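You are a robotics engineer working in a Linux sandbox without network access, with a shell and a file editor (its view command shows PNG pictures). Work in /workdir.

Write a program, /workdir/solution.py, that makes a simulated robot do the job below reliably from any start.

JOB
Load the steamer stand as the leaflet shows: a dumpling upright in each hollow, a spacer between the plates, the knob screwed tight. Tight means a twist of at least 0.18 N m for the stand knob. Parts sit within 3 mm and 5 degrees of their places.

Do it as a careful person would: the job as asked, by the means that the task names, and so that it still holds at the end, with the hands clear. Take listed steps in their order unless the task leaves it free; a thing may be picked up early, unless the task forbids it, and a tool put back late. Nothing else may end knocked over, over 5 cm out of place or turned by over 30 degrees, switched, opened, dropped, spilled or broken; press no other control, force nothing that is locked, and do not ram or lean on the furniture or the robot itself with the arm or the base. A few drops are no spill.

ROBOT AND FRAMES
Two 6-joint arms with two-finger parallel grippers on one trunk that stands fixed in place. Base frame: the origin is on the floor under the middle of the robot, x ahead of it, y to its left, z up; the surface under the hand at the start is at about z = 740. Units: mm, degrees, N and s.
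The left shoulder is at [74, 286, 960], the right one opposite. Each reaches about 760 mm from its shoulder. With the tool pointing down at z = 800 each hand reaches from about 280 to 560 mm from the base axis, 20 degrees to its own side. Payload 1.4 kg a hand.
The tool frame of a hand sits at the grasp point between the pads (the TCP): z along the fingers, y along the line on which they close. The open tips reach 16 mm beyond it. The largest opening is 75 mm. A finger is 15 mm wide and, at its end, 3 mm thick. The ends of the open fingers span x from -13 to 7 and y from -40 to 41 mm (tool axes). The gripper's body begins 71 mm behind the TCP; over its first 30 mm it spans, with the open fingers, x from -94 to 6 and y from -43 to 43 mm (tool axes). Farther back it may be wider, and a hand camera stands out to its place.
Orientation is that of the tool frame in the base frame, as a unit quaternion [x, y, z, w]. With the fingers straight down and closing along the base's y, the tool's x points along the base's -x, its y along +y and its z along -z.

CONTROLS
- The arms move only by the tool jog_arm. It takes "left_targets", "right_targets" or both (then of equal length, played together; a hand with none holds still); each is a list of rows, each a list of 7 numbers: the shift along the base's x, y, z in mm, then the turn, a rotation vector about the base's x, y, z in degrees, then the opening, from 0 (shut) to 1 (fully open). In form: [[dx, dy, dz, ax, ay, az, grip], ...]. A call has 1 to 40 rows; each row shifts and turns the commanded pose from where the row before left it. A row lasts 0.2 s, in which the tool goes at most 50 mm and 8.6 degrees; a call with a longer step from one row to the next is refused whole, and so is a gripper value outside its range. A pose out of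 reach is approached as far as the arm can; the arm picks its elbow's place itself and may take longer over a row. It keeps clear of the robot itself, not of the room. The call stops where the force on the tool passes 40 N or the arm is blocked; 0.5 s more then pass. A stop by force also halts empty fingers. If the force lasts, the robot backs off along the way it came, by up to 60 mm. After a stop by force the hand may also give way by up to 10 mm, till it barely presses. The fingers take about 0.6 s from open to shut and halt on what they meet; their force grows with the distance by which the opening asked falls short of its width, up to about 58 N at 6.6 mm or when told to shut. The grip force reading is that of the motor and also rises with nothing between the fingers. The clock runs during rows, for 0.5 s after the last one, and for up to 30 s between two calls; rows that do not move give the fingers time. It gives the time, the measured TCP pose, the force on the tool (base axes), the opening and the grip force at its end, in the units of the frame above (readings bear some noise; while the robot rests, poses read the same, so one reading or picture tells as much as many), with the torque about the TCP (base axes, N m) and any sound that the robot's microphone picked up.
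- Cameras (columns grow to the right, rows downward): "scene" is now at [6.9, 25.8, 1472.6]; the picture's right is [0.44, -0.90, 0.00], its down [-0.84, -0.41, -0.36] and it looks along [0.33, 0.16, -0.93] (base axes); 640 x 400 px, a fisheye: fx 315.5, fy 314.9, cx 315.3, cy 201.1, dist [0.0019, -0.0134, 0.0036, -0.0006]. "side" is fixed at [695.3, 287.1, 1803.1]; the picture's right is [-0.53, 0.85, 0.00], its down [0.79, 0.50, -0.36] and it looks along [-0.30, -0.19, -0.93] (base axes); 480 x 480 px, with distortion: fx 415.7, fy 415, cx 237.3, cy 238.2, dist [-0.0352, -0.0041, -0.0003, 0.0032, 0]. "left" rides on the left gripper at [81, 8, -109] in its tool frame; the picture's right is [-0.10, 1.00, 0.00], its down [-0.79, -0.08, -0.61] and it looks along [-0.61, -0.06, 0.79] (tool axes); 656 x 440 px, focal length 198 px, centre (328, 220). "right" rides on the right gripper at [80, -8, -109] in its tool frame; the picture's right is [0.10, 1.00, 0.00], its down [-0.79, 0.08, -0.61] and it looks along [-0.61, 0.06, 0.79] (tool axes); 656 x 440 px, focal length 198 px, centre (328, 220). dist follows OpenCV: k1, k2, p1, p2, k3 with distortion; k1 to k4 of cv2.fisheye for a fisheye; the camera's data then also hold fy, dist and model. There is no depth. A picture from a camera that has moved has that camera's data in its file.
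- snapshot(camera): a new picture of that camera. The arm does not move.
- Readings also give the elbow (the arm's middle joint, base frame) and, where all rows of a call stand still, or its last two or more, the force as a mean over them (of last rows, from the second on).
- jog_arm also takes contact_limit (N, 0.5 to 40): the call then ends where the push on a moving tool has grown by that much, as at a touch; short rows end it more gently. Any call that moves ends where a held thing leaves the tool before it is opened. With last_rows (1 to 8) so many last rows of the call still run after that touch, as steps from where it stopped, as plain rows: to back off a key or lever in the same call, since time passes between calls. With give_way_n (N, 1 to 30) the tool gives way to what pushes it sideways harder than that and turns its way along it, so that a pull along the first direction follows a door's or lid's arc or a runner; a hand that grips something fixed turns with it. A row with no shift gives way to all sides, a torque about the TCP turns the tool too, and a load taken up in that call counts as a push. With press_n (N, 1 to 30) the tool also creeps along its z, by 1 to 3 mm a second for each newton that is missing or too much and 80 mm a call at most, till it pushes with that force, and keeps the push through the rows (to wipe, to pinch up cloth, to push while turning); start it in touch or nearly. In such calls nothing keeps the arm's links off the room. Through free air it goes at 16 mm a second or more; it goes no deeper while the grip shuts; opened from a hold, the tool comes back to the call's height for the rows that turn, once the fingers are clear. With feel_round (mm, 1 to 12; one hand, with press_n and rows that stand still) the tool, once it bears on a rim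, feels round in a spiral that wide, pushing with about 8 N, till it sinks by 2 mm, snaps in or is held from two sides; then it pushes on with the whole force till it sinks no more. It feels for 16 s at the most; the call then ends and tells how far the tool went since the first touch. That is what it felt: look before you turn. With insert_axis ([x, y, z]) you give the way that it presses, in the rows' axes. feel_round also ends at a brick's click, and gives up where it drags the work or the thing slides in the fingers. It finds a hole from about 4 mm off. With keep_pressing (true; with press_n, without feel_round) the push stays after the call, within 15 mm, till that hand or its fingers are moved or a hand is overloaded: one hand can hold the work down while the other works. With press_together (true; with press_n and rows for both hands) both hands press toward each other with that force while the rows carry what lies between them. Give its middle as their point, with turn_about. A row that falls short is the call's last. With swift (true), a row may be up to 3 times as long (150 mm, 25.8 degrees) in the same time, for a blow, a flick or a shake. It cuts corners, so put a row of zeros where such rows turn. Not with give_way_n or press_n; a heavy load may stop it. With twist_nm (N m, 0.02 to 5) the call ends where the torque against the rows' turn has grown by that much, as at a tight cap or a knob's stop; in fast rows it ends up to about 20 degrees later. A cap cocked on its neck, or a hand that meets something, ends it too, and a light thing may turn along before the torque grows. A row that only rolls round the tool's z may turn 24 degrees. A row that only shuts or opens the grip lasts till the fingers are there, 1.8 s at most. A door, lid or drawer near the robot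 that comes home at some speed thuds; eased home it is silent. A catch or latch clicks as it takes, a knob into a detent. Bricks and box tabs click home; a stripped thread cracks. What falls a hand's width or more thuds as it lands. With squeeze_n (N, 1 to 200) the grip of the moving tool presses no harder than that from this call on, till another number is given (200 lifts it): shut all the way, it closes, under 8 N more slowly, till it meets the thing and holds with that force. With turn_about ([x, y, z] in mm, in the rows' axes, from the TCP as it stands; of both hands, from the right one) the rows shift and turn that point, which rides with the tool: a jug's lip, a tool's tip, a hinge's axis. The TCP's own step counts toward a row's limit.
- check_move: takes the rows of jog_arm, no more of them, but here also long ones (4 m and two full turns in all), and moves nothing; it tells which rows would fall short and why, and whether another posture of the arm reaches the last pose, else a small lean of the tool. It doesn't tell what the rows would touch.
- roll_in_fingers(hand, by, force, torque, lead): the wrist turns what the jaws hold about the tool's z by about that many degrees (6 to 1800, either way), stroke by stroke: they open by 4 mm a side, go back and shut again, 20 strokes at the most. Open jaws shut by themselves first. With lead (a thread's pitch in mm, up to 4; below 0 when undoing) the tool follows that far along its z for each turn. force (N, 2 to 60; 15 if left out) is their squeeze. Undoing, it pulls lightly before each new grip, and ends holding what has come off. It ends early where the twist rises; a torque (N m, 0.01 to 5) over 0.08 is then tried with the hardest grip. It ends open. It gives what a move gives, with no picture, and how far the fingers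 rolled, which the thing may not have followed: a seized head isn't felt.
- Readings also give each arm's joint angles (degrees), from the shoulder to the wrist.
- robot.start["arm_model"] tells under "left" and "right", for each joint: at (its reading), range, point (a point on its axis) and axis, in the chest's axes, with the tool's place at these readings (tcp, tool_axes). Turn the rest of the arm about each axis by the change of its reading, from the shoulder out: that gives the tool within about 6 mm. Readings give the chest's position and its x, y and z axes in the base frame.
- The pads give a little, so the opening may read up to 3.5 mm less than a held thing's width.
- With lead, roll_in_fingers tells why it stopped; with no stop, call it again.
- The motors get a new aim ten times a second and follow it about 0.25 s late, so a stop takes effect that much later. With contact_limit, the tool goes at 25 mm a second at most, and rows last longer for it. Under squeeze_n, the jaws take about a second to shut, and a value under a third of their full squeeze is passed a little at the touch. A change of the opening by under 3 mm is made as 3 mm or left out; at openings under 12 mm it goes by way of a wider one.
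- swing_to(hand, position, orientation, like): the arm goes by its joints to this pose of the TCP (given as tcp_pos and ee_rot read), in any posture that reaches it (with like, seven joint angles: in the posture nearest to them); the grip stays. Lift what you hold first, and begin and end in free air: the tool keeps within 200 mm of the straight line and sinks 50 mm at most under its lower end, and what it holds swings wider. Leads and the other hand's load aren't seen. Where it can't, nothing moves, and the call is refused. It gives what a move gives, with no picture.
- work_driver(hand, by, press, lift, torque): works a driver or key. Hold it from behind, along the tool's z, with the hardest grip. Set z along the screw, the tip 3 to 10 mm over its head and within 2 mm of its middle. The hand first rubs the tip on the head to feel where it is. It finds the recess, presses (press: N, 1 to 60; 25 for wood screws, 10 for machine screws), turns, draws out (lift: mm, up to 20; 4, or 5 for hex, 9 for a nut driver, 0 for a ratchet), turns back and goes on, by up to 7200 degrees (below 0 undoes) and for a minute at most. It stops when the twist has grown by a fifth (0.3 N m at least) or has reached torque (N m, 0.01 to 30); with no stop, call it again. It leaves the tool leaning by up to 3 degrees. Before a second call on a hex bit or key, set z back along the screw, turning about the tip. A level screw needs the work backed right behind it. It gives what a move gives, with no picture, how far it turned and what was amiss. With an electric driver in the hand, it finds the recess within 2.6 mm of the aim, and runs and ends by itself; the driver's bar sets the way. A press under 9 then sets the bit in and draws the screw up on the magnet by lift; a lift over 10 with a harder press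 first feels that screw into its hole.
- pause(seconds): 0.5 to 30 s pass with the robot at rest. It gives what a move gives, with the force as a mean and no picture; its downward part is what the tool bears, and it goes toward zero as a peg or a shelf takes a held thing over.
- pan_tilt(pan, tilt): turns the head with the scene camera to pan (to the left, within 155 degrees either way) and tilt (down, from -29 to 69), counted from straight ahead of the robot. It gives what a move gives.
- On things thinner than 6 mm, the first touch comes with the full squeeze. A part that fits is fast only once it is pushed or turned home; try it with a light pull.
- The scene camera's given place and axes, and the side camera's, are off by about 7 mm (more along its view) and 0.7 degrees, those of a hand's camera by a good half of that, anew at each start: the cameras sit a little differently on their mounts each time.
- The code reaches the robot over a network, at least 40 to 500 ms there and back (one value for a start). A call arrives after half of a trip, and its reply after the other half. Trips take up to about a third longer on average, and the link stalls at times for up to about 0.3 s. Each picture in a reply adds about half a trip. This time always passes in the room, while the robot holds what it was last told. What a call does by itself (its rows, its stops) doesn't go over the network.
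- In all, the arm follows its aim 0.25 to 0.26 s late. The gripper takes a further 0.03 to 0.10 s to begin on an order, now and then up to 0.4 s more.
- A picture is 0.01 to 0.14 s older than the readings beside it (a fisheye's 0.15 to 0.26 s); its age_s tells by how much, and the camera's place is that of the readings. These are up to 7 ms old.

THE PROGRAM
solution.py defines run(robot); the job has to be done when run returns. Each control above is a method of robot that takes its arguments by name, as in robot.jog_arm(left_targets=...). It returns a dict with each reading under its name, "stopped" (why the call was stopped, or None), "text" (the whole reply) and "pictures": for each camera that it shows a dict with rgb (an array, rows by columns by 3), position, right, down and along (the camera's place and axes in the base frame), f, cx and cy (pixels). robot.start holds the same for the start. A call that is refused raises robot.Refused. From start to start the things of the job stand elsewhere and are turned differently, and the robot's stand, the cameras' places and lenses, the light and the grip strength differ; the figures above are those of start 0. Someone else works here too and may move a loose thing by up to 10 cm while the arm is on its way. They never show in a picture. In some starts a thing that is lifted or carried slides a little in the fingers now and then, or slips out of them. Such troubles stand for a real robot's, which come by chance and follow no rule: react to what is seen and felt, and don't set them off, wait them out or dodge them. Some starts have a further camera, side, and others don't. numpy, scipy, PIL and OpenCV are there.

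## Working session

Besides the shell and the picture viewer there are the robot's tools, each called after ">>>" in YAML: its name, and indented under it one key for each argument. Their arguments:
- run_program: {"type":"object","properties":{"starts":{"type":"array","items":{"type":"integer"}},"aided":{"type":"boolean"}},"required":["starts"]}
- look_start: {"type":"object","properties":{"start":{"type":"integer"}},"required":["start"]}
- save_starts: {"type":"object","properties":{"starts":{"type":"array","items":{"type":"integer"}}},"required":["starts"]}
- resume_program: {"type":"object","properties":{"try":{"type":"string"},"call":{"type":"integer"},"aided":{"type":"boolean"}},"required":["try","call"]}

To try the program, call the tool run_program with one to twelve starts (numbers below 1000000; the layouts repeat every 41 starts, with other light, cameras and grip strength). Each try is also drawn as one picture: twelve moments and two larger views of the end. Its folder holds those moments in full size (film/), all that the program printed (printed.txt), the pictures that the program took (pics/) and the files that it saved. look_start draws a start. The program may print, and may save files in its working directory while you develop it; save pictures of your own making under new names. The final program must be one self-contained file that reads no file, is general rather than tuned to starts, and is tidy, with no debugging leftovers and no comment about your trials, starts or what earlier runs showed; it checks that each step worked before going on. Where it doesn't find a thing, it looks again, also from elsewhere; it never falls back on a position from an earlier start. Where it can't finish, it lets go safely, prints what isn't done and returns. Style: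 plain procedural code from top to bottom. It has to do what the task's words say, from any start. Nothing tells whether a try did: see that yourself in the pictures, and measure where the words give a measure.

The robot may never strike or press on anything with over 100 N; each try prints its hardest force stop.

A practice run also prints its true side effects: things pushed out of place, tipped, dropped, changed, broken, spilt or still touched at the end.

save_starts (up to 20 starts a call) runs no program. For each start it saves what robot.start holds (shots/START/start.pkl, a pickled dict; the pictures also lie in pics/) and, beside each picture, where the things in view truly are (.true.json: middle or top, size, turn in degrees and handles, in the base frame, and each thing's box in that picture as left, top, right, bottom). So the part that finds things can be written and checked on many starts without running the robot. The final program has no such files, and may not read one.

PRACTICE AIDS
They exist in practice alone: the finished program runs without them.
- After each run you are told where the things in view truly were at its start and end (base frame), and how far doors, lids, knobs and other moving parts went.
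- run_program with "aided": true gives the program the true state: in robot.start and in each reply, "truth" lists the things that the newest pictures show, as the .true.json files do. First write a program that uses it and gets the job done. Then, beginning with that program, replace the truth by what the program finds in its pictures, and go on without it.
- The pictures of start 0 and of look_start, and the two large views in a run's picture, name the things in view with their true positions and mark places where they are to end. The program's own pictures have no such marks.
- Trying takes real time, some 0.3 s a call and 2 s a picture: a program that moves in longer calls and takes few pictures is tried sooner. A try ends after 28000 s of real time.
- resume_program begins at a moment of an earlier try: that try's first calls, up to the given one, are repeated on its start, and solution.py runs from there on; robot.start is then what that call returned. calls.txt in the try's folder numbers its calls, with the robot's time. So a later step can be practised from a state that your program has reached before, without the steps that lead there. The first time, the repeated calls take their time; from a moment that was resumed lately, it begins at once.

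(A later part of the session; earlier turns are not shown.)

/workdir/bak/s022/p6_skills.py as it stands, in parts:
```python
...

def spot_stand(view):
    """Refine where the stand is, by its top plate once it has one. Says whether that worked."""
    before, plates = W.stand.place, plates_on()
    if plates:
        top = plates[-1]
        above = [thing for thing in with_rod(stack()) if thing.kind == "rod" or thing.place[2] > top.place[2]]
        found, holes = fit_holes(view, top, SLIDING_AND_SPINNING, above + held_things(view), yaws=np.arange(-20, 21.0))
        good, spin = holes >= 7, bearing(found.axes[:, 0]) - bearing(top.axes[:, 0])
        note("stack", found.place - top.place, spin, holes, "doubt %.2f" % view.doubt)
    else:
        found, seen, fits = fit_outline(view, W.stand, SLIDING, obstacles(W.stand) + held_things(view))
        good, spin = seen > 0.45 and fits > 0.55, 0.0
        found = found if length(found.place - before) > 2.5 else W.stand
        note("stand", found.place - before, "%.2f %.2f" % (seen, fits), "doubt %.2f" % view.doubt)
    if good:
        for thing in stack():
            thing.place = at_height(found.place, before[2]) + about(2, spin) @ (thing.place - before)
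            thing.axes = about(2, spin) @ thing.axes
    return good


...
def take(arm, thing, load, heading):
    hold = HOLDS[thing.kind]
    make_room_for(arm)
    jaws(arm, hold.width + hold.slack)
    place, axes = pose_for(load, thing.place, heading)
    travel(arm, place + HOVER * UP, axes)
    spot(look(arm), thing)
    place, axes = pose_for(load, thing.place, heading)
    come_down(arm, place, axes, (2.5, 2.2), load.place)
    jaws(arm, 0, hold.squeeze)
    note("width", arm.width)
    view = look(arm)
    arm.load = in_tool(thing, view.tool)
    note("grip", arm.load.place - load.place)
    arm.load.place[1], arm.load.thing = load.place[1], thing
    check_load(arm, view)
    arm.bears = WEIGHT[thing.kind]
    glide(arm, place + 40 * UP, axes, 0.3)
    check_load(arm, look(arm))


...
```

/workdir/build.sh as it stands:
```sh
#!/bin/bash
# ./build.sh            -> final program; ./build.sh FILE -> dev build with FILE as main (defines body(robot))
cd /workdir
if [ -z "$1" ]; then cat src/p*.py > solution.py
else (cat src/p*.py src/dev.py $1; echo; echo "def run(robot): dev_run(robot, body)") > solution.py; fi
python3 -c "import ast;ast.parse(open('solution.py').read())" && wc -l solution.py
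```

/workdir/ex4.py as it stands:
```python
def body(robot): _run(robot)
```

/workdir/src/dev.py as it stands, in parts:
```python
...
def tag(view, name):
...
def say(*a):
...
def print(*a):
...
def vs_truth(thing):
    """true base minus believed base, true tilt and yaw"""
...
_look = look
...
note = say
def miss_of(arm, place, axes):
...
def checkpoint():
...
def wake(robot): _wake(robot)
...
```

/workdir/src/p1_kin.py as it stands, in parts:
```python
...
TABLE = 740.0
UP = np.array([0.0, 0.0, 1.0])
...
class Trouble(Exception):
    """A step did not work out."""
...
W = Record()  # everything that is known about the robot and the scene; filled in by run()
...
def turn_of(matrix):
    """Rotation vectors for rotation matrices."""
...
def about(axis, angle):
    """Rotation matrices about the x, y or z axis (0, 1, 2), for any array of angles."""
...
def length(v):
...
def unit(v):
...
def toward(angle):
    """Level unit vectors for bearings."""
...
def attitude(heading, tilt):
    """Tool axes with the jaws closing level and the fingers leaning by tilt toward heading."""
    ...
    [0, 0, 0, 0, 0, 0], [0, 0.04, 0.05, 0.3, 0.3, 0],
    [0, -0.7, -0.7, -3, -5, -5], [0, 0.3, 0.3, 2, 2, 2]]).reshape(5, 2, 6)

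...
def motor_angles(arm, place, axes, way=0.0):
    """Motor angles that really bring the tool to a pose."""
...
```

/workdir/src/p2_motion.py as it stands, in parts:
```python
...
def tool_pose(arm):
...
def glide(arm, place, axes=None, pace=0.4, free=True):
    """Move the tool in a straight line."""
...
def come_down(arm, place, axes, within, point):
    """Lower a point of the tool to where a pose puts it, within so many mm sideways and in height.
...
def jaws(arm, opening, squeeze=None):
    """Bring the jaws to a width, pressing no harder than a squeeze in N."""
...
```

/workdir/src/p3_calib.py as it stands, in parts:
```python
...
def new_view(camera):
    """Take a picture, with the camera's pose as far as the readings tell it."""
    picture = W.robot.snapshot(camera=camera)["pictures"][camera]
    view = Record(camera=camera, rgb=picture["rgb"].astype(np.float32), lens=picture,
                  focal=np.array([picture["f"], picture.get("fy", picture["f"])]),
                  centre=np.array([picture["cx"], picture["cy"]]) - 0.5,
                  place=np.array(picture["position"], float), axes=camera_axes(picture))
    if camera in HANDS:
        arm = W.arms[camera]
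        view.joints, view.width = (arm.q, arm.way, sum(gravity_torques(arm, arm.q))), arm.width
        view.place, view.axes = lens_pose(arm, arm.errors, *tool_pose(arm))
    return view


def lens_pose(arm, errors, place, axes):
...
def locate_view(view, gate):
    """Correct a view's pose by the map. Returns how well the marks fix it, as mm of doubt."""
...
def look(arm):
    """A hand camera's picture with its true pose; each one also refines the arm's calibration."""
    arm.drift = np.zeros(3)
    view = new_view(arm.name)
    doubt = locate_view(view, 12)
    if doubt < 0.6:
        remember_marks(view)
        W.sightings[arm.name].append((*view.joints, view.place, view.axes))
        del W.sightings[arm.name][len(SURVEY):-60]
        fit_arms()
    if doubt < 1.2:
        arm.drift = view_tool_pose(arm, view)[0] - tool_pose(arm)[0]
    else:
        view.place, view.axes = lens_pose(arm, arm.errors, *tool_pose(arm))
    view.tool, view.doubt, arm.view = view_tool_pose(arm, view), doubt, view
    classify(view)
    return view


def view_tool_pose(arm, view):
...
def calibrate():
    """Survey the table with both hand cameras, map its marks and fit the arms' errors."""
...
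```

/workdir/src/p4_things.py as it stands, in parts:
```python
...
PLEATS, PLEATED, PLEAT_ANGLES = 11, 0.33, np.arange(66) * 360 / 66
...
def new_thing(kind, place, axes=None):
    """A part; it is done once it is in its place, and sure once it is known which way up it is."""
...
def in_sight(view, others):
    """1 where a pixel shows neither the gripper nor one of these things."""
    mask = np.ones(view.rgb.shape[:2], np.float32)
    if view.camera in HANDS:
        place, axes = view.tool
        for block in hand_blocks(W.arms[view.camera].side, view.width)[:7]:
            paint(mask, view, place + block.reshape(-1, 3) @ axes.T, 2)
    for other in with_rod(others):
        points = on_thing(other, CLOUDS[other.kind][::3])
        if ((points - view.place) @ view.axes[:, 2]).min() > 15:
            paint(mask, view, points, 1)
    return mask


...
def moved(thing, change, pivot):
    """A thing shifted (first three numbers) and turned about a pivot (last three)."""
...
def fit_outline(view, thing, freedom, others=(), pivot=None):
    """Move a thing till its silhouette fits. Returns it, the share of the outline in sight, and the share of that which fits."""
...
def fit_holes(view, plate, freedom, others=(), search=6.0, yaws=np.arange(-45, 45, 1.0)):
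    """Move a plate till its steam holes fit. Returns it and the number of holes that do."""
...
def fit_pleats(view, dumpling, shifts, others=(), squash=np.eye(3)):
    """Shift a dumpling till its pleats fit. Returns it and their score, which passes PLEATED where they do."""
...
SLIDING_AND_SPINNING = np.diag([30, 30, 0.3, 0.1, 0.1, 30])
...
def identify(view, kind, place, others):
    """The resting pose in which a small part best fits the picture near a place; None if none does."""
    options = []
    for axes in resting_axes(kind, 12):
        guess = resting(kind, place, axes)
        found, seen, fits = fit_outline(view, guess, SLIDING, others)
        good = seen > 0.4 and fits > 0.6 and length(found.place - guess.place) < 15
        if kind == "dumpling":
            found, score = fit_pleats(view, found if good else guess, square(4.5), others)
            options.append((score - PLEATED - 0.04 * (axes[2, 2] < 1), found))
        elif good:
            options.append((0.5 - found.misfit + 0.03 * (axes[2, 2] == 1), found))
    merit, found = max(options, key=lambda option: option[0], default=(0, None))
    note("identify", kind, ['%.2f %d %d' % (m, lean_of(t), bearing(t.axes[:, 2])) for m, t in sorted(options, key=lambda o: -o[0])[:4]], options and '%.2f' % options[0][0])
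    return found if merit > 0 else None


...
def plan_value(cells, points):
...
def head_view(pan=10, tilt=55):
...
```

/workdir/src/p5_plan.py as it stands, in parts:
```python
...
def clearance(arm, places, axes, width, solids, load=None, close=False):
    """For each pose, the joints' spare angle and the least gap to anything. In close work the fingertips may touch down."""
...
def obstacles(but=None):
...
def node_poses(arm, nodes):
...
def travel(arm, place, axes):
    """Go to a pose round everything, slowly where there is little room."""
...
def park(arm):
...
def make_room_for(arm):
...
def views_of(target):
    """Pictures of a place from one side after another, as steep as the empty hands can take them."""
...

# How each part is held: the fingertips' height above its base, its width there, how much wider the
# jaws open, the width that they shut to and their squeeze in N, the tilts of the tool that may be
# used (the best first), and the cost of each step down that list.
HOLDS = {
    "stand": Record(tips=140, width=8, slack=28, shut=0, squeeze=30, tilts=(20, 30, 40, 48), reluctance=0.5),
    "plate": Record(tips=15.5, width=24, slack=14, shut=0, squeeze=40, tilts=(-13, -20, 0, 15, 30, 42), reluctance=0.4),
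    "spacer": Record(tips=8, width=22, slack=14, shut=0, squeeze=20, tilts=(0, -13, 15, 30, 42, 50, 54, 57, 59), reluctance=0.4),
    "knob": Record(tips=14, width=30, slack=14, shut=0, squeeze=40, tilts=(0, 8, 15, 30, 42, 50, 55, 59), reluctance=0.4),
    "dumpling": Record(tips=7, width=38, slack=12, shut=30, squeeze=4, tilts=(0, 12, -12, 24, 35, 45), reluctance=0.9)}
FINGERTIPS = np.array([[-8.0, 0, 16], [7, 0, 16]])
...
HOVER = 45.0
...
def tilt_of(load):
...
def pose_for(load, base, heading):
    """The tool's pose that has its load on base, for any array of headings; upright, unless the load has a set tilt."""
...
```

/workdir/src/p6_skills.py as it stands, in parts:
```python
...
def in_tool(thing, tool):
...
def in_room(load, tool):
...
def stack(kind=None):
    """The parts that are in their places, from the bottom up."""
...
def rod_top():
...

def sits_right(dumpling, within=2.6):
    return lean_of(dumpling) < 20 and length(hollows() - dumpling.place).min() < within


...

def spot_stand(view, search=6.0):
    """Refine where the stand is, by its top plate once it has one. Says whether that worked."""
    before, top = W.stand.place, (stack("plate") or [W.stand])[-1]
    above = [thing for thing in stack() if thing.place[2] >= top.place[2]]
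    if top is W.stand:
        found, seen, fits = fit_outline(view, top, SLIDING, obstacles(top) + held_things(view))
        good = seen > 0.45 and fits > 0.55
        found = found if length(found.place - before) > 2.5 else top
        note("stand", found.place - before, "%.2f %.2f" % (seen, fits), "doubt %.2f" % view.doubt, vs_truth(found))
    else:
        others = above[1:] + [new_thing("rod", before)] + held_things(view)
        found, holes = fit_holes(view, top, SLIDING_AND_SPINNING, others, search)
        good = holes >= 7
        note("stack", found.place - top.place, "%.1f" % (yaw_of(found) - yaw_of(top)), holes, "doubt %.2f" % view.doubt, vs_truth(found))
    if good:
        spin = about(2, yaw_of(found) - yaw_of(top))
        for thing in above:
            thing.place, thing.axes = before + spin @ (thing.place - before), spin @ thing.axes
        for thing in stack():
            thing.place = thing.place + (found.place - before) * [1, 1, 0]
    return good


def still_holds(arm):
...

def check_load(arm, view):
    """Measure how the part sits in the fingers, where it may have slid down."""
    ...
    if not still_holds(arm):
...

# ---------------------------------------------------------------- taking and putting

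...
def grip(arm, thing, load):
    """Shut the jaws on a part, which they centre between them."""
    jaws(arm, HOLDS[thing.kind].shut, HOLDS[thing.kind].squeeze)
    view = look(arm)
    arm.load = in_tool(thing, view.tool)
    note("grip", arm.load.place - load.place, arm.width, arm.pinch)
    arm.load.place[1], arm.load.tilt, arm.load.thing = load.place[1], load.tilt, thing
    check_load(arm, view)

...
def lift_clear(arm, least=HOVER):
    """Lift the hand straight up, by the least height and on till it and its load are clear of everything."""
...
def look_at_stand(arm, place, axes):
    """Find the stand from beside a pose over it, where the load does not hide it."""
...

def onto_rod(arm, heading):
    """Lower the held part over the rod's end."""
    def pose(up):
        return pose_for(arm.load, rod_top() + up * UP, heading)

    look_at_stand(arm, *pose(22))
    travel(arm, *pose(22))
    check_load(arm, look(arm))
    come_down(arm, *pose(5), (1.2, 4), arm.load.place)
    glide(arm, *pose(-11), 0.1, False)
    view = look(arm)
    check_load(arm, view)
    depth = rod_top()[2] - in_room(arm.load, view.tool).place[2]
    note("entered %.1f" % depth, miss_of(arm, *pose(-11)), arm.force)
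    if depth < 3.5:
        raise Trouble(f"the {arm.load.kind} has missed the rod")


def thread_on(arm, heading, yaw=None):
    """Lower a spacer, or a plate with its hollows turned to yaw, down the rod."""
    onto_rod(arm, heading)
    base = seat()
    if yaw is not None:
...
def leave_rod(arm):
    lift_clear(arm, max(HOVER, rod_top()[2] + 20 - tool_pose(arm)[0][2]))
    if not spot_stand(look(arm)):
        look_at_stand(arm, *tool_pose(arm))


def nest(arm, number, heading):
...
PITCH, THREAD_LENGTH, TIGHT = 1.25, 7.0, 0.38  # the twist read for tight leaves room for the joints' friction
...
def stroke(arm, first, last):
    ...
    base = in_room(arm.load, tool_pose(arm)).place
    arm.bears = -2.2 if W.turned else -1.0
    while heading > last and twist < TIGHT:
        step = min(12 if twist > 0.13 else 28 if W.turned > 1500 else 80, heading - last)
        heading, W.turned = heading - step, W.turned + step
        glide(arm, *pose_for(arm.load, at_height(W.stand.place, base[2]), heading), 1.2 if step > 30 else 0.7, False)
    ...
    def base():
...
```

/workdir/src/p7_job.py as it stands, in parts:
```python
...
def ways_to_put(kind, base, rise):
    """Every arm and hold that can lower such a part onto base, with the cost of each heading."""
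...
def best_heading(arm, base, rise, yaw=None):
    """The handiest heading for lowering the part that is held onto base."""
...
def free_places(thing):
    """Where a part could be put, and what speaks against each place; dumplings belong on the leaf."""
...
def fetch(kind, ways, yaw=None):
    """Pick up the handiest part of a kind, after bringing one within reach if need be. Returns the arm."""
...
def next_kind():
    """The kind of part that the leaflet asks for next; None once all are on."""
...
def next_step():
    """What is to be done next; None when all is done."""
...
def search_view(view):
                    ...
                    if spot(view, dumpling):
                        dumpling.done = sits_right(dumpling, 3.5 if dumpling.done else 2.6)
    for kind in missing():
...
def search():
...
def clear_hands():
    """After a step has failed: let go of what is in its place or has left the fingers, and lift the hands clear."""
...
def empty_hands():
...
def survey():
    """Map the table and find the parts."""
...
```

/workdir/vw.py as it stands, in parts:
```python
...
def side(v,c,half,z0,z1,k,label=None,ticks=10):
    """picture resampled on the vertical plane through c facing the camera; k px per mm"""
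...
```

```bash
cd /workdir && python3 - <<'E'
import re
def sub(f,a,b,n=1):
    s=open(f).read(); assert s.count(a)>=1,(f,a); assert n==0 or s.count(a)==n,(f,a,s.count(a)); open(f,'w').write(s.replace(a,b))
p1,p2,p3,p4,p5,p6,p7=['src/'+x for x in 'p1_kin.py p2_motion.py p3_calib.py p4_things.py p5_plan.py p6_skills.py p7_job.py'.split()]
sub(p1,"[0, -0.7, -0.7, -3, -5, -5], [0, 0.3, 0.3, 2, 2, 2]]","[0, -0.53, -0.53, -4.2, -4.2, -4.2], [0, 0, 0, 0, 0, 0]]")
sub(p3,"""    doubt = locate_view(view, 12)
    if doubt < 0.6:""","""    doubt = locate_view(view, 12)
    if doubt == np.inf:
        doubt = locate_view(view, 100)
    if doubt < 0.6:""")
sub(p3,"""    else:
        view.place, view.axes = lens_pose(arm, arm.errors, *tool_pose(arm))
    view.tool""","""    view.tool""")
sub(p5,"""# How each part is held: the fingertips' height above its base, its width there, how much wider the
# jaws open, the width that they shut to and their squeeze in N, the tilts of the tool that may be
# used (the best first), and the cost of each step down that list.""","""# How each part is held: the fingertips' height above its base, its width there, how much wider the
# jaws open, their squeeze in N, the tilts of the tool that may be used (the best first), and the
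# cost of each step down that list.""")
sub(p5,"shut=0, ","",0); sub(p5,"shut=30, squeeze=4","squeeze=3.5")
s=open(p6).read()
a=s.index("def check_load"); b=s.index("# ---------------------------------------------------------------- taking and putting")
s=s[:a]+'''def fit_held_plate(view, plate):
    """Fit the holes of a plate that may have slid, tipped or turned in the fingers."""
    changes = [np.r_[-down * UP, tip * view.tool[1][:, 1]] for down in (0, 4, 8) for tip in (0, 4, -4)]
    guesses = [moved(plate, change, view.tool[0]) for change in changes]
    return max((fit_holes(view, guess, 5 * np.eye(6), yaws=np.arange(-18, 19.0)) for guess in guesses), key=lambda fit: fit[1])


def check_load(arm, view, standing=False):
    """Measure how the part sits in the fingers: where it stands as they shut, or later how far it has slid down."""
    load, held = arm.load, in_room(arm.load, view.tool)
    if not still_holds(arm):
        raise Trouble(f"the {load.kind} has left the fingers")
    across = view.tool[1][:, 1]
    along = np.cross(across, UP) if standing else UP
    if load.kind == "plate":
        found, holes = fit_held_plate(view, held)
        good = holes >= 8
        note("holes", holes)
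    elif load.kind == "dumpling":
        reach = np.arange(-5, 5.1, 0.5) if standing else np.arange(-15, 5, 0.5)
        shifts = np.array([far * along + aside * across for far in reach for aside in np.arange(-1.5, 2, 0.5)])
        found, score = fit_pleats(view, held, shifts, squash=np.eye(3) - (1 - arm.width / 37) * np.outer(across, across))
        good = score > PLEATED
        note("pleats %.2f" % score)
    else:
        found, seen, fits = fit_outline(view, held, np.c_[[30 * along, 5 * across], np.zeros((2, 3))])
        good = seen > 0.15 and fits > 0.5
        note("outline %.2f %.2f" % (seen, fits))
    note("in hand", load.kind, good, (found.place - held.place) @ np.array([along, across]).T, turn_of(found.axes @ held.axes.T), arm.width, arm.pinch, vs_truth(held))
    if load.kind == "plate" and not good:
        raise Trouble("the plate has shifted in the fingers")
    shown = unit(held.place - view.place)[2] < -0.35 if standing else abs(found.place - held.place)[2] > 2
    if good and (shown or load.kind == "plate"):
        found = in_tool(found, view.tool)
        load.place, load.axes = found.place, found.axes


'''+s[b:]
s=s.replace('''    jaws(arm, HOLDS[thing.kind].shut, HOLDS[thing.kind].squeeze)
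    view = look(arm)''','''    hold = HOLDS[thing.kind]
    if thing.kind == "dumpling":  # dough dents, so the jaws feel their way, by widths
        for width in (35.5, 30.7, 27.5):
            jaws(arm, width, 200)
            note("closing", width, arm.width, arm.pinch)
            if arm.pinch > hold.squeeze:
                break
    else:
        jaws(arm, 0, hold.squeeze)
    view = look(arm)''')
s=s.replace('''load.tilt, thing
    check_load(arm, view)''','''load.tilt, thing
    check_load(arm, view, standing=True)''')
s=s.replace("def sits_right(dumpling, within=2.6)","def sits_right(dumpling, within=2.3)")
a=s.index("def spot_stand"); b=s.index("    before, top = W.stand.place")
s=s[:a]+'''def spot_stand(view):
    """Refine where the stand is, by its top plate once it has one. Says whether that worked."""
'''+s[b:]
s=s.replace('''        found, holes = fit_holes(view, top, SLIDING_AND_SPINNING, others, search)
        good = holes >= 7
''','''        found, holes = fit_holes(view, top, SLIDING_AND_SPINNING, others)
        good = holes >= 7
        if not good:
            found, holes = fit_holes(view, top, SLIDING_AND_SPINNING, others, 22)
            good = holes >= 10
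''')
s=s.replace('''    if good:
        spin = about''','''    good = good and view.doubt < 1.5
    if good:
        spin = about''')
a=s.index("def onto_rod"); b=s.index("def thread_on")
s=s[:a]+'''def onto_rod(arm, heading):
    """Lower the held part over the rod's end; where it lands on that instead, try a little to each side."""
    def pose(up, aside=0):
        return pose_for(arm.load, rod_top() + aside + up * UP, heading)

    look_at_stand(arm, *pose(22))
    travel(arm, *pose(22))
    check_load(arm, look(arm))
    for aside in np.vstack([np.zeros(3), 2.2 * toward(heading + np.array([0, 180, 90, 270]))]):
        come_down(arm, *pose(4, aside), (1.1, 3), arm.load.place)
        glide(arm, *pose(-11, aside), 0.1, False)
        view = look(arm)
        check_load(arm, view)
        depth = rod_top()[2] - in_room(arm.load, view.tool).place[2]
        note("entered %.1f" % depth, aside, miss_of(arm, *pose(-11, aside)), arm.force)
        if depth > 3.5:
            arm.load.place = arm.load.place - aside @ view.tool[1]
            return
    raise Trouble(f"the {arm.load.kind} keeps missing the rod")


'''+s[b:]
s=s.replace('''    arm.bears = -2.2 if W.turned else -1.0
    while heading > last and twist < TIGHT:
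''','''    while heading > last and twist < TIGHT:
        arm.bears = -2.4 if twist > 0.13 or W.turned > 1500 else -0.8
''')
s=s.replace('''            spot_stand(look(arm))
            glide(arm, *pose_for(load, base() + 2 * UP, first))''','''            if not spot_stand(look(arm)):
                leave_rod(arm)
                travel(arm, *pose_for(load, base() + 30 * UP, first))
            glide(arm, *pose_for(load, base() + 2 * UP, first))''')
open(p6,'w').write(s)
sub(p7,"3.5 if dumpling.done else 2.6","3.5 if dumpling.done else 2.3")
E
grep -n "doubt" runs/024_start9/log.txt | grep -E "stack|stand " | sed -E 's/.*doubt ([0-9.inf]+).*/\1/' | sort -n | tr '\n' ' '; echo; for s in 0 2 10 14; do grep -E "\] (stack|stand) " runs/024_start$s/log.txt | sed -E 's/.*doubt ([0-9.inf]+).*/\1/' | sort -g | tail -8 | tr '\n' ' '; echo; done; grep -h -E "grip|in hand" runs/024_start9/log.txt | tail -30 | cut -c1-150
```

```text
0.10 0.11 0.12 0.13 0.14 0.15 0.15 0.16 0.16 0.17 0.17 0.17 0.18 0.18 0.19 0.19 0.20 0.20 0.21 0.21 0.21 0.22 0.23 0.25 0.27 0.28 0.28 0.28 0.29 0.30 0.30 0.30 0.30 0.30 0.30 0.31 0.31 0.31 0.32 0.37 0.40 0.41 0.73 0.75 0.77 0.78 0.80 0.87 0.93 0.96 1.11 2.52 
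0.37 0.38 0.38 0.40 0.41 0.47 0.54 0.63 
0.84 0.85 0.86 0.86 0.89 1.03 1.10 1.32 
0.57 0.90 1.12 1.21 1.39 1.44 2.50 2.58 
1.61 1.66 1.90 2.39 2.53 2.78 2.84 inf 
[460 866s] in hand dumpling False [-0.52  0.62 -2.96] [0. 0. 0.] 31.0 4.9 T [-110.4  303.5   30.1] tilt 0
[462 870s] in hand dumpling False [-0.72  0.6  -4.19] [0. 0. 0.] 31.0 4.5 T [-69.2  12.  -43.4] tilt 1
[476 903s] grip [2.55 0.42 1.22] 29.2 35.1
[476 903s] in hand knob True [0.  0.  0.1] [0. 0. 0.] 29.2 35.1 T none
[478 905s] in hand knob True [0.   0.   0.52] [0. 0. 0.] 29.2 34.6 T none
[480 912s] in hand knob True [ 0.    0.   -0.04] [0. 0. 0.] 29.2 35.4 T none
[493 932s] grip [1.3  0.48 1.95] 29.2 35.2
[493 932s] in hand knob True [0.   0.   0.81] [0. 0. 0.] 29.2 35.2 T none
[495 934s] in hand knob True [0.  0.  0.5] [0. 0. 0.] 29.2 35.2 T none
[497 942s] in hand knob True [0.   0.   0.86] [0. 0. 0.] 29.2 34.8 T none
[499 949s] in hand knob True [0.   0.   0.81] [0. 0. 0.] 29.2 35.2 T none
[507 962s] in hand knob True [0.   0.   0.84] [0. 0. 0.] 29.2 35.2 T none
[519 990s] grip [-1.84 -0.74  3.07] 30.0 34.3
[519 990s] in hand knob True [0.   0.   0.95] [0. 0. 0.] 30.0 34.3 T none
[531 1018s] grip [-2.01 -0.88  1.37] 29.4 34.8
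[531 1018s] in hand knob True [0.   0.   0.67] [0. 0. 0.] 29.4 34.8 T none
[543 1046s] grip [-1.9  -1.    1.56] 30.0 34.9
[543 1046s] in hand knob True [0.   0.   0.69] [0. 0. 0.] 30.0 34.9 T none
[555 1073s] grip [-2.14 -0.99  2.09] 29.4 34.8
[555 1073s] in hand knob True [0.   0.   0.89] [0. 0. 0.] 29.4 34.8 T none
[567 1101s] grip [-0.91 -1.19  2.06] 30.0 35.6
[567 1101s] in hand knob True [0.   0.   0.79] [0. 0. 0.] 30.0 35.6 T none
[579 1129s] grip [-2.28 -1.28  1.02] 29.4 34.9
[579 1129s] in hand knob True [0.   0.   0.59] [0. 0. 0.] 29.4 34.9 T none
[593 1160s] grip [-0.28 -1.23  0.25] 30.0 35.5
[593 1160s] in hand knob True [0.   0.   0.66] [0. 0. 0.] 30.0 35.5 T none
[611 1200s] grip [-0.94 -1.11  1.56] 29.4 34.6
[611 1200s] in hand knob True [0.   0.   0.82] [0. 0. 0.] 29.4 34.6 T none
[629 1240s] grip [-2.28 -1.14  0.6 ] 30.0 34.6
[629 1240s] in hand knob True [0.  0.  0.8] [0. 0. 0.] 30.0 34.6 T none
```

```bash
cd /workdir && python3 - <<'E'
s=open('src/p6_skills.py').read()
a='''    good = good and view.doubt < 1.5
    if good:
        spin = about'''
print(a in s)
s=s.replace(a,'''    if good and (view.doubt < 1.2 or length(found.place - top.place) > 6):
        spin = about''')
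open('src/p6_skills.py','w').write(s)
E
diff -r bak/s024 src | grep -c '^[<>]'; ls bak bak/s024; ./build.sh ex4.py
```

```text
True
106
bak:
s022
s023
s024

bak/s024:
dev.py
p1_kin.py
p2_motion.py
p3_calib.py
p4_things.py
p5_plan.py
p6_skills.py
p7_job.py
2276 solution.py
```

```bash
cd /workdir && cat > ex8.py <<'E'
def stretch(arm):
    make_room_for(arm); jaws(arm, 40)
    best=None
    for way in np.arange(-50,51,5.):
        R=np.arange(560,760,1.); nodes=np.array([[way,r,TABLE+95,0,54] for r in R]); P,A=node_poses(arm,nodes)
        q=motor_angles(arm,P,A); idx=[np.argmin(abs(q[:,2]-t)) for t in (60,45,36,30,26,22,19)]
        sp,g=clearance(arm,P[idx],A[idx],40,obstacles())
        room=plan_value(W.room_on_table,P[idx]+60*toward(way)).mean()+plan_value(W.room_on_table,P[idx]-60*toward(way)).mean()
        if g.min()>15 and sp.min()>0 and (best is None or room>best[0]): best=room,P[idx],A[idx],way
    if best is None: say('no stretch',arm.name); return
    say('STRETCH',arm.name,best[3],'errors',arm.errors[0],'foot',arm.errors[5,:3])
    for n,(p,a) in enumerate(list(zip(best[1],best[2]))+[(best[1][3],best[2][3])]):
        try: (travel if n==0 else glide)(arm,p,a)
        except Trouble as e: say('T',e); break
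        arm.drift=np.zeros(3); v=new_view(arm.name); d=locate_view(v,100); tp=view_tool_pose(arm,v); mp=tool_pose(arm); tag(v,'stretch')
        say('S q3 %.1f aim %.1f'%(arm.q[2],arm.aim[2]),'doubt %.1f'%d,(tp[0]-mp[0])@about(2,best[3]),turn_of(tp[1]@mp[1].T)@about(2,best[3]),'dq',motor_angles(arm,*tp,arm.way)-arm.q)
    clear_hands(); park(arm)
def drop(site,up,pitch):
    arm=fetch('dumpling',ways_to_put('dumpling',site+30*UP,HOVER))
    h=best_heading(arm,site+up*UP,10); p,a=pose_for(arm.load,site+up*UP,h); travel(arm,p,a); check_load(arm,look(arm))
    for t in (pitch,-pitch,pitch/2,-pitch/2):
        a2=attitude(h,tilt_of(arm.load)+t); sp,g=clearance(arm,p[None],a2[None],50,obstacles(),arm.load)
        if sp[0]>2 and g[0]>5:
            with suppress(NoWay): glide(arm,p,a2); break
    th=arm.load.thing; jaws(arm,50); arm.load,arm.bears=None,0.; W.robot.pause(seconds=1.5); lift_clear(arm)
    v=tag(_look(arm),'dropped'); T=[t for t in W.robot.truth if t['name']=='rice dumpling']
    T=[t for t in T if all(length((np.array(t['centre'])-o.place)[:2])>14 for o in obstacles(th) if o.kind=='dumpling')]
    W.things.remove(th)
    if not T: say('DROP lost'); return
    t=min(T,key=lambda t:length((np.array(t['centre'])-site)[:2])); c=np.array(t['centre']); say('DROP',site,t)
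    d=new_thing('dumpling',c-20*UP); d.dropped=True; W.things.append(d); DROPPED.append(d)
    for v in islice(views_of(c),3): VIEWS[-1]['tag']='fallen'; VIEWS[-1]['truth']=t
DROPPED=[]
_loose=loose
def loose(kind): return [t for t in _loose(kind) if not hasattr(t,'dropped')]
def body(robot):
    wake(robot); calibrate(); survey(); rng=np.random.default_rng(int(abs(W.stand.place[0])*100))
    for arm in W.arms.values(): stretch(arm)
    while next_kind()!='dumpling':
        try: next_step()()
        except Trouble as e: say('T',e); clear_hands(); search()
    checkpoint()
    top=stack('plate')[0]; P=sorted(loose('plate'),key=lambda p:length(p.place-W.arms['left'].foot)); w=rng.uniform(0,360)
    sites=[top.place+55*toward(w)+12*UP,top.place+48*toward(w+180)+12*UP,P[0].place+45*toward(w+20)+12*UP,P[0].place+50*toward(w+200)+12*UP,P[1].place+50*toward(w+70)+12*UP,'tray','table','tray']
    for s in sites:
        try:
            if isinstance(s,str):
                pl,c=free_places(new_thing('dumpling',[0,0,0])); pl=pl[(pl[:,2]>TABLE)==(s=='tray')]
                s=pl[np.argmin(length(pl-[330,-120,TABLE])+rng.uniform(0,60,len(pl)))]
            drop(s,rng.uniform(50,90),rng.choice([0,30,45,45]))
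        except Trouble as e:
            say('T',e)
            with suppress(Trouble): clear_hands(); empty_hands()
    make_room_for(None); head_view(); checkpoint()
E
./build.sh ex8.py
```

```text
2329 solution.py
```

>>> run_program:
  starts: [6,1,3,5,7,12]
  aided: true

```text
start 6: the program ran to its end; ended at 174 s after 70 calls; force stops 0; side effects: none; picture: runs/025_start6/film.png
truly, at the start (base frame, mm): steamer stand middle [483.0, 22.0, 824.0], turned 177.0 degrees; steamer plate middle [364.0, 232.0, 754.0], turned -111.0 degrees; rice dumpling middle [312.0, -134.0, 764.0], turned -95.0 degrees; rice dumpling middle [306.0, -202.0, 764.0], turned -58.0 degrees; rice dumpling middle [301.0, -270.0, 764.0], turned -21.0 degrees; rice dumpling middle [296.0, -338.0, 764.0], turned 16.0 degrees; brass spacer middle [611.0, -66.0, 752.0], turned 125.0 degrees; steamer plate middle [346.0, 465.0, 754.0], turned -70.0 degrees; rice dumpling middle [380.0, -140.0, 764.0], turned -58.0 degrees; rice dumpling middle [374.0, -207.0, 764.0], turned -21.0 degrees; rice dumpling middle [369.0, -275.0, 764.0], turned 16.0 degrees; rice dumpling middle [364.0, -343.0, 764.0], turned 53.0 degrees; brass spacer middle [588.0, -145.0, 752.0], turned -53.0 degrees; steamer plate middle [518.0, 365.0, 754.0], turned -50.0 degrees; rice dumpling middle [447.0, -145.0, 764.0], turned -21.0 degrees; rice dumpling middle [442.0, -213.0, 764.0], turned 16.0 degrees
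truly, at the end (base frame, mm): steamer stand middle [483.0, 22.0, 824.0], turned 177.0 degrees; steamer plate middle [364.0, 232.0, 754.0], turned -111.0 degrees; rice dumpling middle [312.0, -134.0, 764.0], turned -95.0 degrees; rice dumpling middle [306.0, -202.0, 764.0], turned -58.0 degrees; rice dumpling middle [301.0, -270.0, 764.0], turned -21.0 degrees; rice dumpling middle [296.0, -338.0, 764.0], turned 16.0 degrees; brass spacer middle [611.0, -66.0, 752.0], turned 125.0 degrees; steamer plate middle [346.0, 465.0, 754.0], turned -70.0 degrees; rice dumpling middle [380.0, -140.0, 764.0], turned -58.0 degrees; rice dumpling middle [374.0, -207.0, 764.0], turned -21.0 degrees; rice dumpling middle [369.0, -275.0, 764.0], turned 16.0 degrees; rice dumpling middle [364.0, -343.0, 764.0], turned 53.0 degrees; brass spacer middle [588.0, -145.0, 752.0], turned -53.0 degrees; steamer plate middle [518.0, 365.0, 754.0], turned -50.0 degrees; rice dumpling middle [447.0, -145.0, 764.0], turned -21.0 degrees; rice dumpling middle [442.0, -213.0, 764.0], turned 16.0 degrees
(gaps, 14), -99))], axes, 0.3)
    ~~~~~^^^^^^^^^^^^^^^^^^^^^^^^^^^^^^^^^^^^^^^^^^^^^^^^^^^^^^^^^^^^^^^^^^^^^^^^^^^^^^^^^^^^^
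  File "solution.py", line 347, in glide
    return follow(arm, through(arm, *straight_line(now, goal, count)), pace, free)
                       ~~~~~~~^^^^^^^^^^^^^^^^^^^^^^^^^^^^^^^^^^^^^^^
  File "solution.py", line 333, in through
    raise NoWay(f"the {arm.name} arm cannot reach {np.round(places[-1])}")
<run_path>.NoWay: the right arm cannot reach [504. 232. 856.]

real 113 cpu 29

start 1: the program ran to its end; ended at 641 s after 277 calls; force stops 0; side effects: steam dumpling broken; steam dumpling broken; picture: runs/025_start1/film.png
truly, at the start (base frame, mm): steamer stand middle [531.0, 56.0, 824.0], turned -94.0 degrees; steamer plate middle [395.0, 244.0, 754.0], turned -78.0 degrees; rice dumpling middle [365.0, -96.0, 764.0], turned -89.0 degrees; rice dumpling middle [367.0, -164.0, 764.0], turned -52.0 degrees; rice dumpling middle [368.0, -232.0, 764.0], turned -15.0 degrees; rice dumpling middle [370.0, -300.0, 764.0], turned 22.0 degrees; brass spacer middle [714.0, 39.0, 752.0], turned 58.0 degrees; steamer plate middle [396.0, 465.0, 754.0], turned -70.0 degrees; rice dumpling middle [433.0, -94.0, 764.0], turned -52.0 degrees; rice dumpling middle [435.0, -162.0, 764.0], turned -15.0 degrees; rice dumpling middle [436.0, -230.0, 764.0], turned 22.0 degrees; rice dumpling middle [438.0, -298.0, 764.0], turned 59.0 degrees; brass spacer middle [685.0, -156.0, 752.0], turned -118.0 degrees; steamer plate middle [578.0, 367.0, 754.0], turned -44.0 degrees; rice dumpling middle [501.0, -92.0, 764.0], turned -15.0 degrees; rice dumpling middle [503.0, -160.0, 764.0], turned 22.0 degrees
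truly, at the end (base frame, mm): steamer stand middle [351.0, 64.0, 824.0], turned -105.0 degrees; steamer plate middle [351.0, 64.0, 776.0], turned -40.0 degrees; rice dumpling middle [380.0, -122.0, 764.0], turned -85.0 degrees; rice dumpling middle [367.0, -164.0, 764.0], turned -52.0 degrees; rice dumpling middle [368.0, -232.0, 764.0], turned -15.0 degrees; rice dumpling middle [370.0, -300.0, 764.0], turned 22.0 degrees; brass spacer middle [714.0, 39.0, 752.0], turned 58.0 degrees; steamer plate middle [396.0, 465.0, 754.0], turned -70.0 degrees; rice dumpling middle [411.0, -103.0, 764.0], turned -104.0 degrees; rice dumpling middle [435.0, -162.0, 764.0], turned -15.0 degrees; rice dumpling middle [436.0, -230.0, 764.0], turned 22.0 degrees; rice dumpling middle [438.0, -298.0, 764.0], turned 59.0 degrees; brass spacer middle [685.0, -156.0, 752.0], turned -118.0 degrees; steamer plate middle [578.0, 367.0, 754.0], turned -44.0 degrees; rice dumpling middle [501.0, -92.0, 764.0], turned -15.0 degrees; rice dumpling middle [503.0, -160.0, 764.0], turned 22.0 degrees
real 315 cpu 82

start 3: the program ran to its end; ended at 756 s after 291 calls; force stops 0; side effects: steam dumpling broken; picture: runs/025_start3/film.png
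truly, at the start (base frame, mm): steamer stand middle [573.0, 194.0, 824.0], turned 125.0 degrees; steamer plate middle [396.0, 395.0, 754.0], turned -82.0 degrees; rice dumpling middle [378.0, 15.0, 764.0], turned -93.0 degrees; rice dumpling middle [374.0, -53.0, 764.0], turned -56.0 degrees; rice dumpling middle [370.0, -121.0, 764.0], turned -19.0 degrees; rice dumpling middle [366.0, -189.0, 764.0], turned 18.0 degrees; brass spacer middle [663.0, 62.0, 752.0], turned -121.0 degrees; steamer plate middle [412.0, 651.0, 754.0], turned -64.0 degrees; rice dumpling middle [445.0, 11.0, 764.0], turned -56.0 degrees; rice dumpling middle [442.0, -57.0, 764.0], turned -19.0 degrees; rice dumpling middle [438.0, -125.0, 764.0], turned 18.0 degrees; rice dumpling middle [434.0, -192.0, 764.0], turned 55.0 degrees; brass spacer middle [587.0, 32.0, 752.0], turned -102.0 degrees; steamer plate middle [580.0, 448.0, 754.0], turned -52.0 degrees; rice dumpling middle [513.0, 7.0, 764.0], turned -19.0 degrees; rice dumpling middle [509.0, -61.0, 764.0], turned 18.0 degrees
truly, at the end (base frame, mm): steamer stand middle [382.0, 169.0, 824.0], turned 115.0 degrees; steamer plate middle [381.0, 169.0, 776.0], turned 68.0 degrees; rice dumpling middle [378.0, 15.0, 764.0], turned -93.0 degrees; rice dumpling middle [374.0, -53.0, 764.0], turned -56.0 degrees; rice dumpling middle [370.0, -121.0, 764.0], turned -19.0 degrees; rice dumpling middle [366.0, -189.0, 764.0], turned 18.0 degrees; brass spacer middle [663.0, 62.0, 752.0], turned -121.0 degrees; steamer plate middle [412.0, 651.0, 754.0], turned -64.0 degrees; rice dumpling middle [447.0, 9.0, 764.0], turned -45.0 degrees; rice dumpling middle [442.0, -57.0, 764.0], turned -19.0 degrees; rice dumpling middle [438.0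, -125.0, 764.0], turned 18.0 degrees; rice dumpling middle [434.0, -192.0, 764.0], turned 55.0 degrees; brass spacer middle [587.0, 32.0, 752.0], turned -102.0 degrees; steamer plate middle [580.0, 448.0, 754.0], turned -52.0 degrees; rice dumpling middle [513.0, 7.0, 764.0], turned -19.0 degrees; rice dumpling middle [509.0, -61.0, 764.0], turned 18.0 degrees
^^^^^^^^^^^^^^^^^^^^^^^^^^^^^^^^^^^^^^^^^^^
    return _wrapfunc(a, 'argmin', axis=axis, out=out, **kwds)
    return bound(*args, **kwds)
ValueError: attempt to get argmin of an empty sequence

real 350 cpu 94

start 5: the program ran to its end; ended at 383 s after 169 calls; force stops 0; side effects: none; picture: runs/025_start5/film.png
truly, at the start (base frame, mm): steamer stand middle [493.0, 194.0, 824.0], turned -150.0 degrees; steamer plate middle [348.0, 396.0, 754.0], turned -93.0 degrees; rice dumpling middle [310.0, 48.0, 764.0], turned -92.0 degrees; rice dumpling middle [308.0, -20.0, 764.0], turned -55.0 degrees; rice dumpling middle [307.0, -88.0, 764.0], turned -18.0 degrees; rice dumpling middle [305.0, -156.0, 764.0], turned 19.0 degrees; brass spacer middle [629.0, 80.0, 752.0], turned 24.0 degrees; steamer plate middle [355.0, 610.0, 754.0], turned -67.0 degrees; rice dumpling middle [378.0, 46.0, 764.0], turned -55.0 degrees; rice dumpling middle [376.0, -22.0, 764.0], turned -18.0 degrees; rice dumpling middle [375.0, -90.0, 764.0], turned 19.0 degrees; rice dumpling middle [373.0, -158.0, 764.0], turned 56.0 degrees; brass spacer middle [556.0, 50.0, 752.0], turned 97.0 degrees; steamer plate middle [518.0, 515.0, 754.0], turned -50.0 degrees; rice dumpling middle [446.0, 44.0, 764.0], turned -18.0 degrees; rice dumpling middle [444.0, -24.0, 764.0], turned 19.0 degrees
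truly, at the end (base frame, mm): steamer stand middle [398.0, 193.0, 824.0], turned -160.0 degrees; steamer plate middle [398.0, 193.0, 776.0], turned 163.0 degrees; rice dumpling middle [310.0, 48.0, 764.0], turned -92.0 degrees; rice dumpling middle [308.0, -20.0, 764.0], turned -55.0 degrees; rice dumpling middle [307.0, -88.0, 764.0], turned -18.0 degrees; rice dumpling middle [305.0, -156.0, 764.0], turned 19.0 degrees; brass spacer middle [629.0, 80.0, 752.0], turned 24.0 degrees; steamer plate middle [355.0, 610.0, 754.0], turned -67.0 degrees; rice dumpling middle [381.0, 44.0, 764.0], turned -55.0 degrees; rice dumpling middle [376.0, -22.0, 764.0], turned -18.0 degrees; rice dumpling middle [375.0, -90.0, 764.0], turned 19.0 degrees; rice dumpling middle [373.0, -158.0, 764.0], turned 56.0 degrees; brass spacer middle [556.0, 50.0, 752.0], turned 97.0 degrees; steamer plate middle [518.0, 515.0, 754.0], turned -50.0 degrees; rice dumpling middle [446.0, 44.0, 764.0], turned -18.0 degrees; rice dumpling middle [444.0, -24.0, 764.0], turned 19.0 degrees
^^^^^^^^^^^^^^^^^^^^^^^^^^^^^^^^^^^^^^^^^^^
    return _wrapfunc(a, 'argmin', axis=axis, out=out, **kwds)
    return bound(*args, **kwds)
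ValueError: attempt to get argmin of an empty sequence

real 214 cpu 56

start 7: the program ran to its end; ended at 147 s after 62 calls; force stops 0; side effects: none; picture: runs/025_start7/film.png
truly, at the start (base frame, mm): steamer stand middle [486.0, 96.0, 824.0], turned -76.0 degrees; steamer plate middle [383.0, 283.0, 754.0], turned -83.0 degrees; rice dumpling middle [305.0, -74.0, 764.0], turned -93.0 degrees; rice dumpling middle [301.0, -142.0, 764.0], turned -56.0 degrees; rice dumpling middle [298.0, -210.0, 764.0], turned -19.0 degrees; rice dumpling middle [294.0, -278.0, 764.0], turned 18.0 degrees; brass spacer middle [608.0, 63.0, 752.0], turned -111.0 degrees; steamer plate middle [393.0, 538.0, 754.0], turned -87.0 degrees; rice dumpling middle [373.0, -78.0, 764.0], turned -56.0 degrees; rice dumpling middle [369.0, -146.0, 764.0], turned -19.0 degrees; rice dumpling middle [366.0, -214.0, 764.0], turned 18.0 degrees; rice dumpling middle [362.0, -282.0, 764.0], turned 55.0 degrees; brass spacer middle [618.0, -61.0, 752.0], turned -89.0 degrees; steamer plate middle [518.0, 415.0, 754.0], turned -50.0 degrees; rice dumpling middle [441.0, -82.0, 764.0], turned -19.0 degrees; rice dumpling middle [437.0, -149.0, 764.0], turned 18.0 degrees
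truly, at the end (base frame, mm): steamer stand middle [486.0, 96.0, 824.0], turned -76.0 degrees; steamer plate middle [383.0, 283.0, 754.0], turned -83.0 degrees; rice dumpling middle [305.0, -74.0, 764.0], turned -93.0 degrees; rice dumpling middle [301.0, -142.0, 764.0], turned -56.0 degrees; rice dumpling middle [298.0, -210.0, 764.0], turned -19.0 degrees; rice dumpling middle [294.0, -278.0, 764.0], turned 18.0 degrees; brass spacer middle [608.0, 63.0, 752.0], turned -111.0 degrees; steamer plate middle [393.0, 538.0, 754.0], turned -87.0 degrees; rice dumpling middle [373.0, -78.0, 764.0], turned -56.0 degrees; rice dumpling middle [369.0, -146.0, 764.0], turned -19.0 degrees; rice dumpling middle [366.0, -214.0, 764.0], turned 18.0 degrees; rice dumpling middle [362.0, -282.0, 764.0], turned 55.0 degrees; brass spacer middle [618.0, -61.0, 752.0], turned -89.0 degrees; steamer plate middle [518.0, 415.0, 754.0], turned -50.0 degrees; rice dumpling middle [441.0, -82.0, 764.0], turned -19.0 degrees; rice dumpling middle [437.0, -149.0, 764.0], turned 18.0 degrees
m, through(arm, places, turn((1 - share) * rolls[0] + share * rolls[1]) @ level), pace)
    ~~~~~~^^^^^^^^^^^^^^^^^^^^^^^^^^^^^^^^^^^^^^^^^^^^^^^^^^^^^^^^^^^^^^^^^^^^^^^^^^^^^^^^^^^^^^^^^^
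  File "solution.py", line 309, in follow
    reply = send(arm, within_row_limits(arm, np.vstack([aims, aims[-1]])))
  File "solution.py", line 264, in send
    raise Trouble(f"the {arm.name} arm stopped short: {reply['stopped'] or 'out of reach'}")
<run_path>.Trouble: the left arm stopped short: out of reach

real 106 cpu 29

start 12: the program ran to its end; ended at 358 s after 163 calls; force stops 0; side effects: none; picture: runs/025_start12/film.png
truly, at the start (base frame, mm): steamer stand middle [487.0, 166.0, 824.0], turned -63.0 degrees; steamer plate middle [346.0, 365.0, 754.0], turned -90.0 degrees; rice dumpling middle [321.0, -25.0, 764.0], turned -95.0 degrees; rice dumpling middle [316.0, -93.0, 764.0], turned -58.0 degrees; rice dumpling middle [310.0, -161.0, 764.0], turned -21.0 degrees; rice dumpling middle [305.0, -229.0, 764.0], turned 16.0 degrees; brass spacer middle [634.0, 38.0, 752.0], turned -92.0 degrees; steamer plate middle [399.0, 606.0, 754.0], turned -65.0 degrees; rice dumpling middle [389.0, -31.0, 764.0], turned -58.0 degrees; rice dumpling middle [384.0, -99.0, 764.0], turned -21.0 degrees; rice dumpling middle [378.0, -166.0, 764.0], turned 16.0 degrees; rice dumpling middle [373.0, -234.0, 764.0], turned 53.0 degrees; brass spacer middle [563.0, -22.0, 752.0], turned -85.0 degrees; steamer plate middle [558.0, 405.0, 754.0], turned -52.0 degrees; rice dumpling middle [457.0, -36.0, 764.0], turned -21.0 degrees; rice dumpling middle [451.0, -104.0, 764.0], turned 16.0 degrees
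truly, at the end (base frame, mm): steamer stand middle [333.0, 128.0, 824.0], turned -74.0 degrees; steamer plate middle [333.0, 128.0, 776.0], turned -32.0 degrees; rice dumpling middle [320.0, -27.0, 764.0], turned -94.0 degrees; rice dumpling middle [316.0, -93.0, 764.0], turned -58.0 degrees; rice dumpling middle [310.0, -161.0, 764.0], turned -21.0 degrees; rice dumpling middle [305.0, -229.0, 764.0], turned 16.0 degrees; brass spacer middle [634.0, 38.0, 752.0], turned -92.0 degrees; steamer plate middle [399.0, 606.0, 754.0], turned -65.0 degrees; rice dumpling middle [387.0, -31.0, 764.0], turned -58.0 degrees; rice dumpling middle [384.0, -99.0, 764.0], turned -21.0 degrees; rice dumpling middle [378.0, -166.0, 764.0], turned 16.0 degrees; rice dumpling middle [373.0, -234.0, 764.0], turned 53.0 degrees; brass spacer middle [563.0, -22.0, 752.0], turned -85.0 degrees; steamer plate middle [558.0, 405.0, 754.0], turned -52.0 degrees; rice dumpling middle [457.0, -36.0, 764.0], turned -21.0 degrees; rice dumpling middle [451.0, -104.0, 764.0], turned 16.0 degrees
^^^^^^^^^^^^^^^^^^^^^^^^^^^^^^^^^^^^^^^^^^^
    return _wrapfunc(a, 'argmin', axis=axis, out=out, **kwds)
    return bound(*args, **kwds)
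ValueError: attempt to get argmin of an empty sequence

real 192 cpu 43
```

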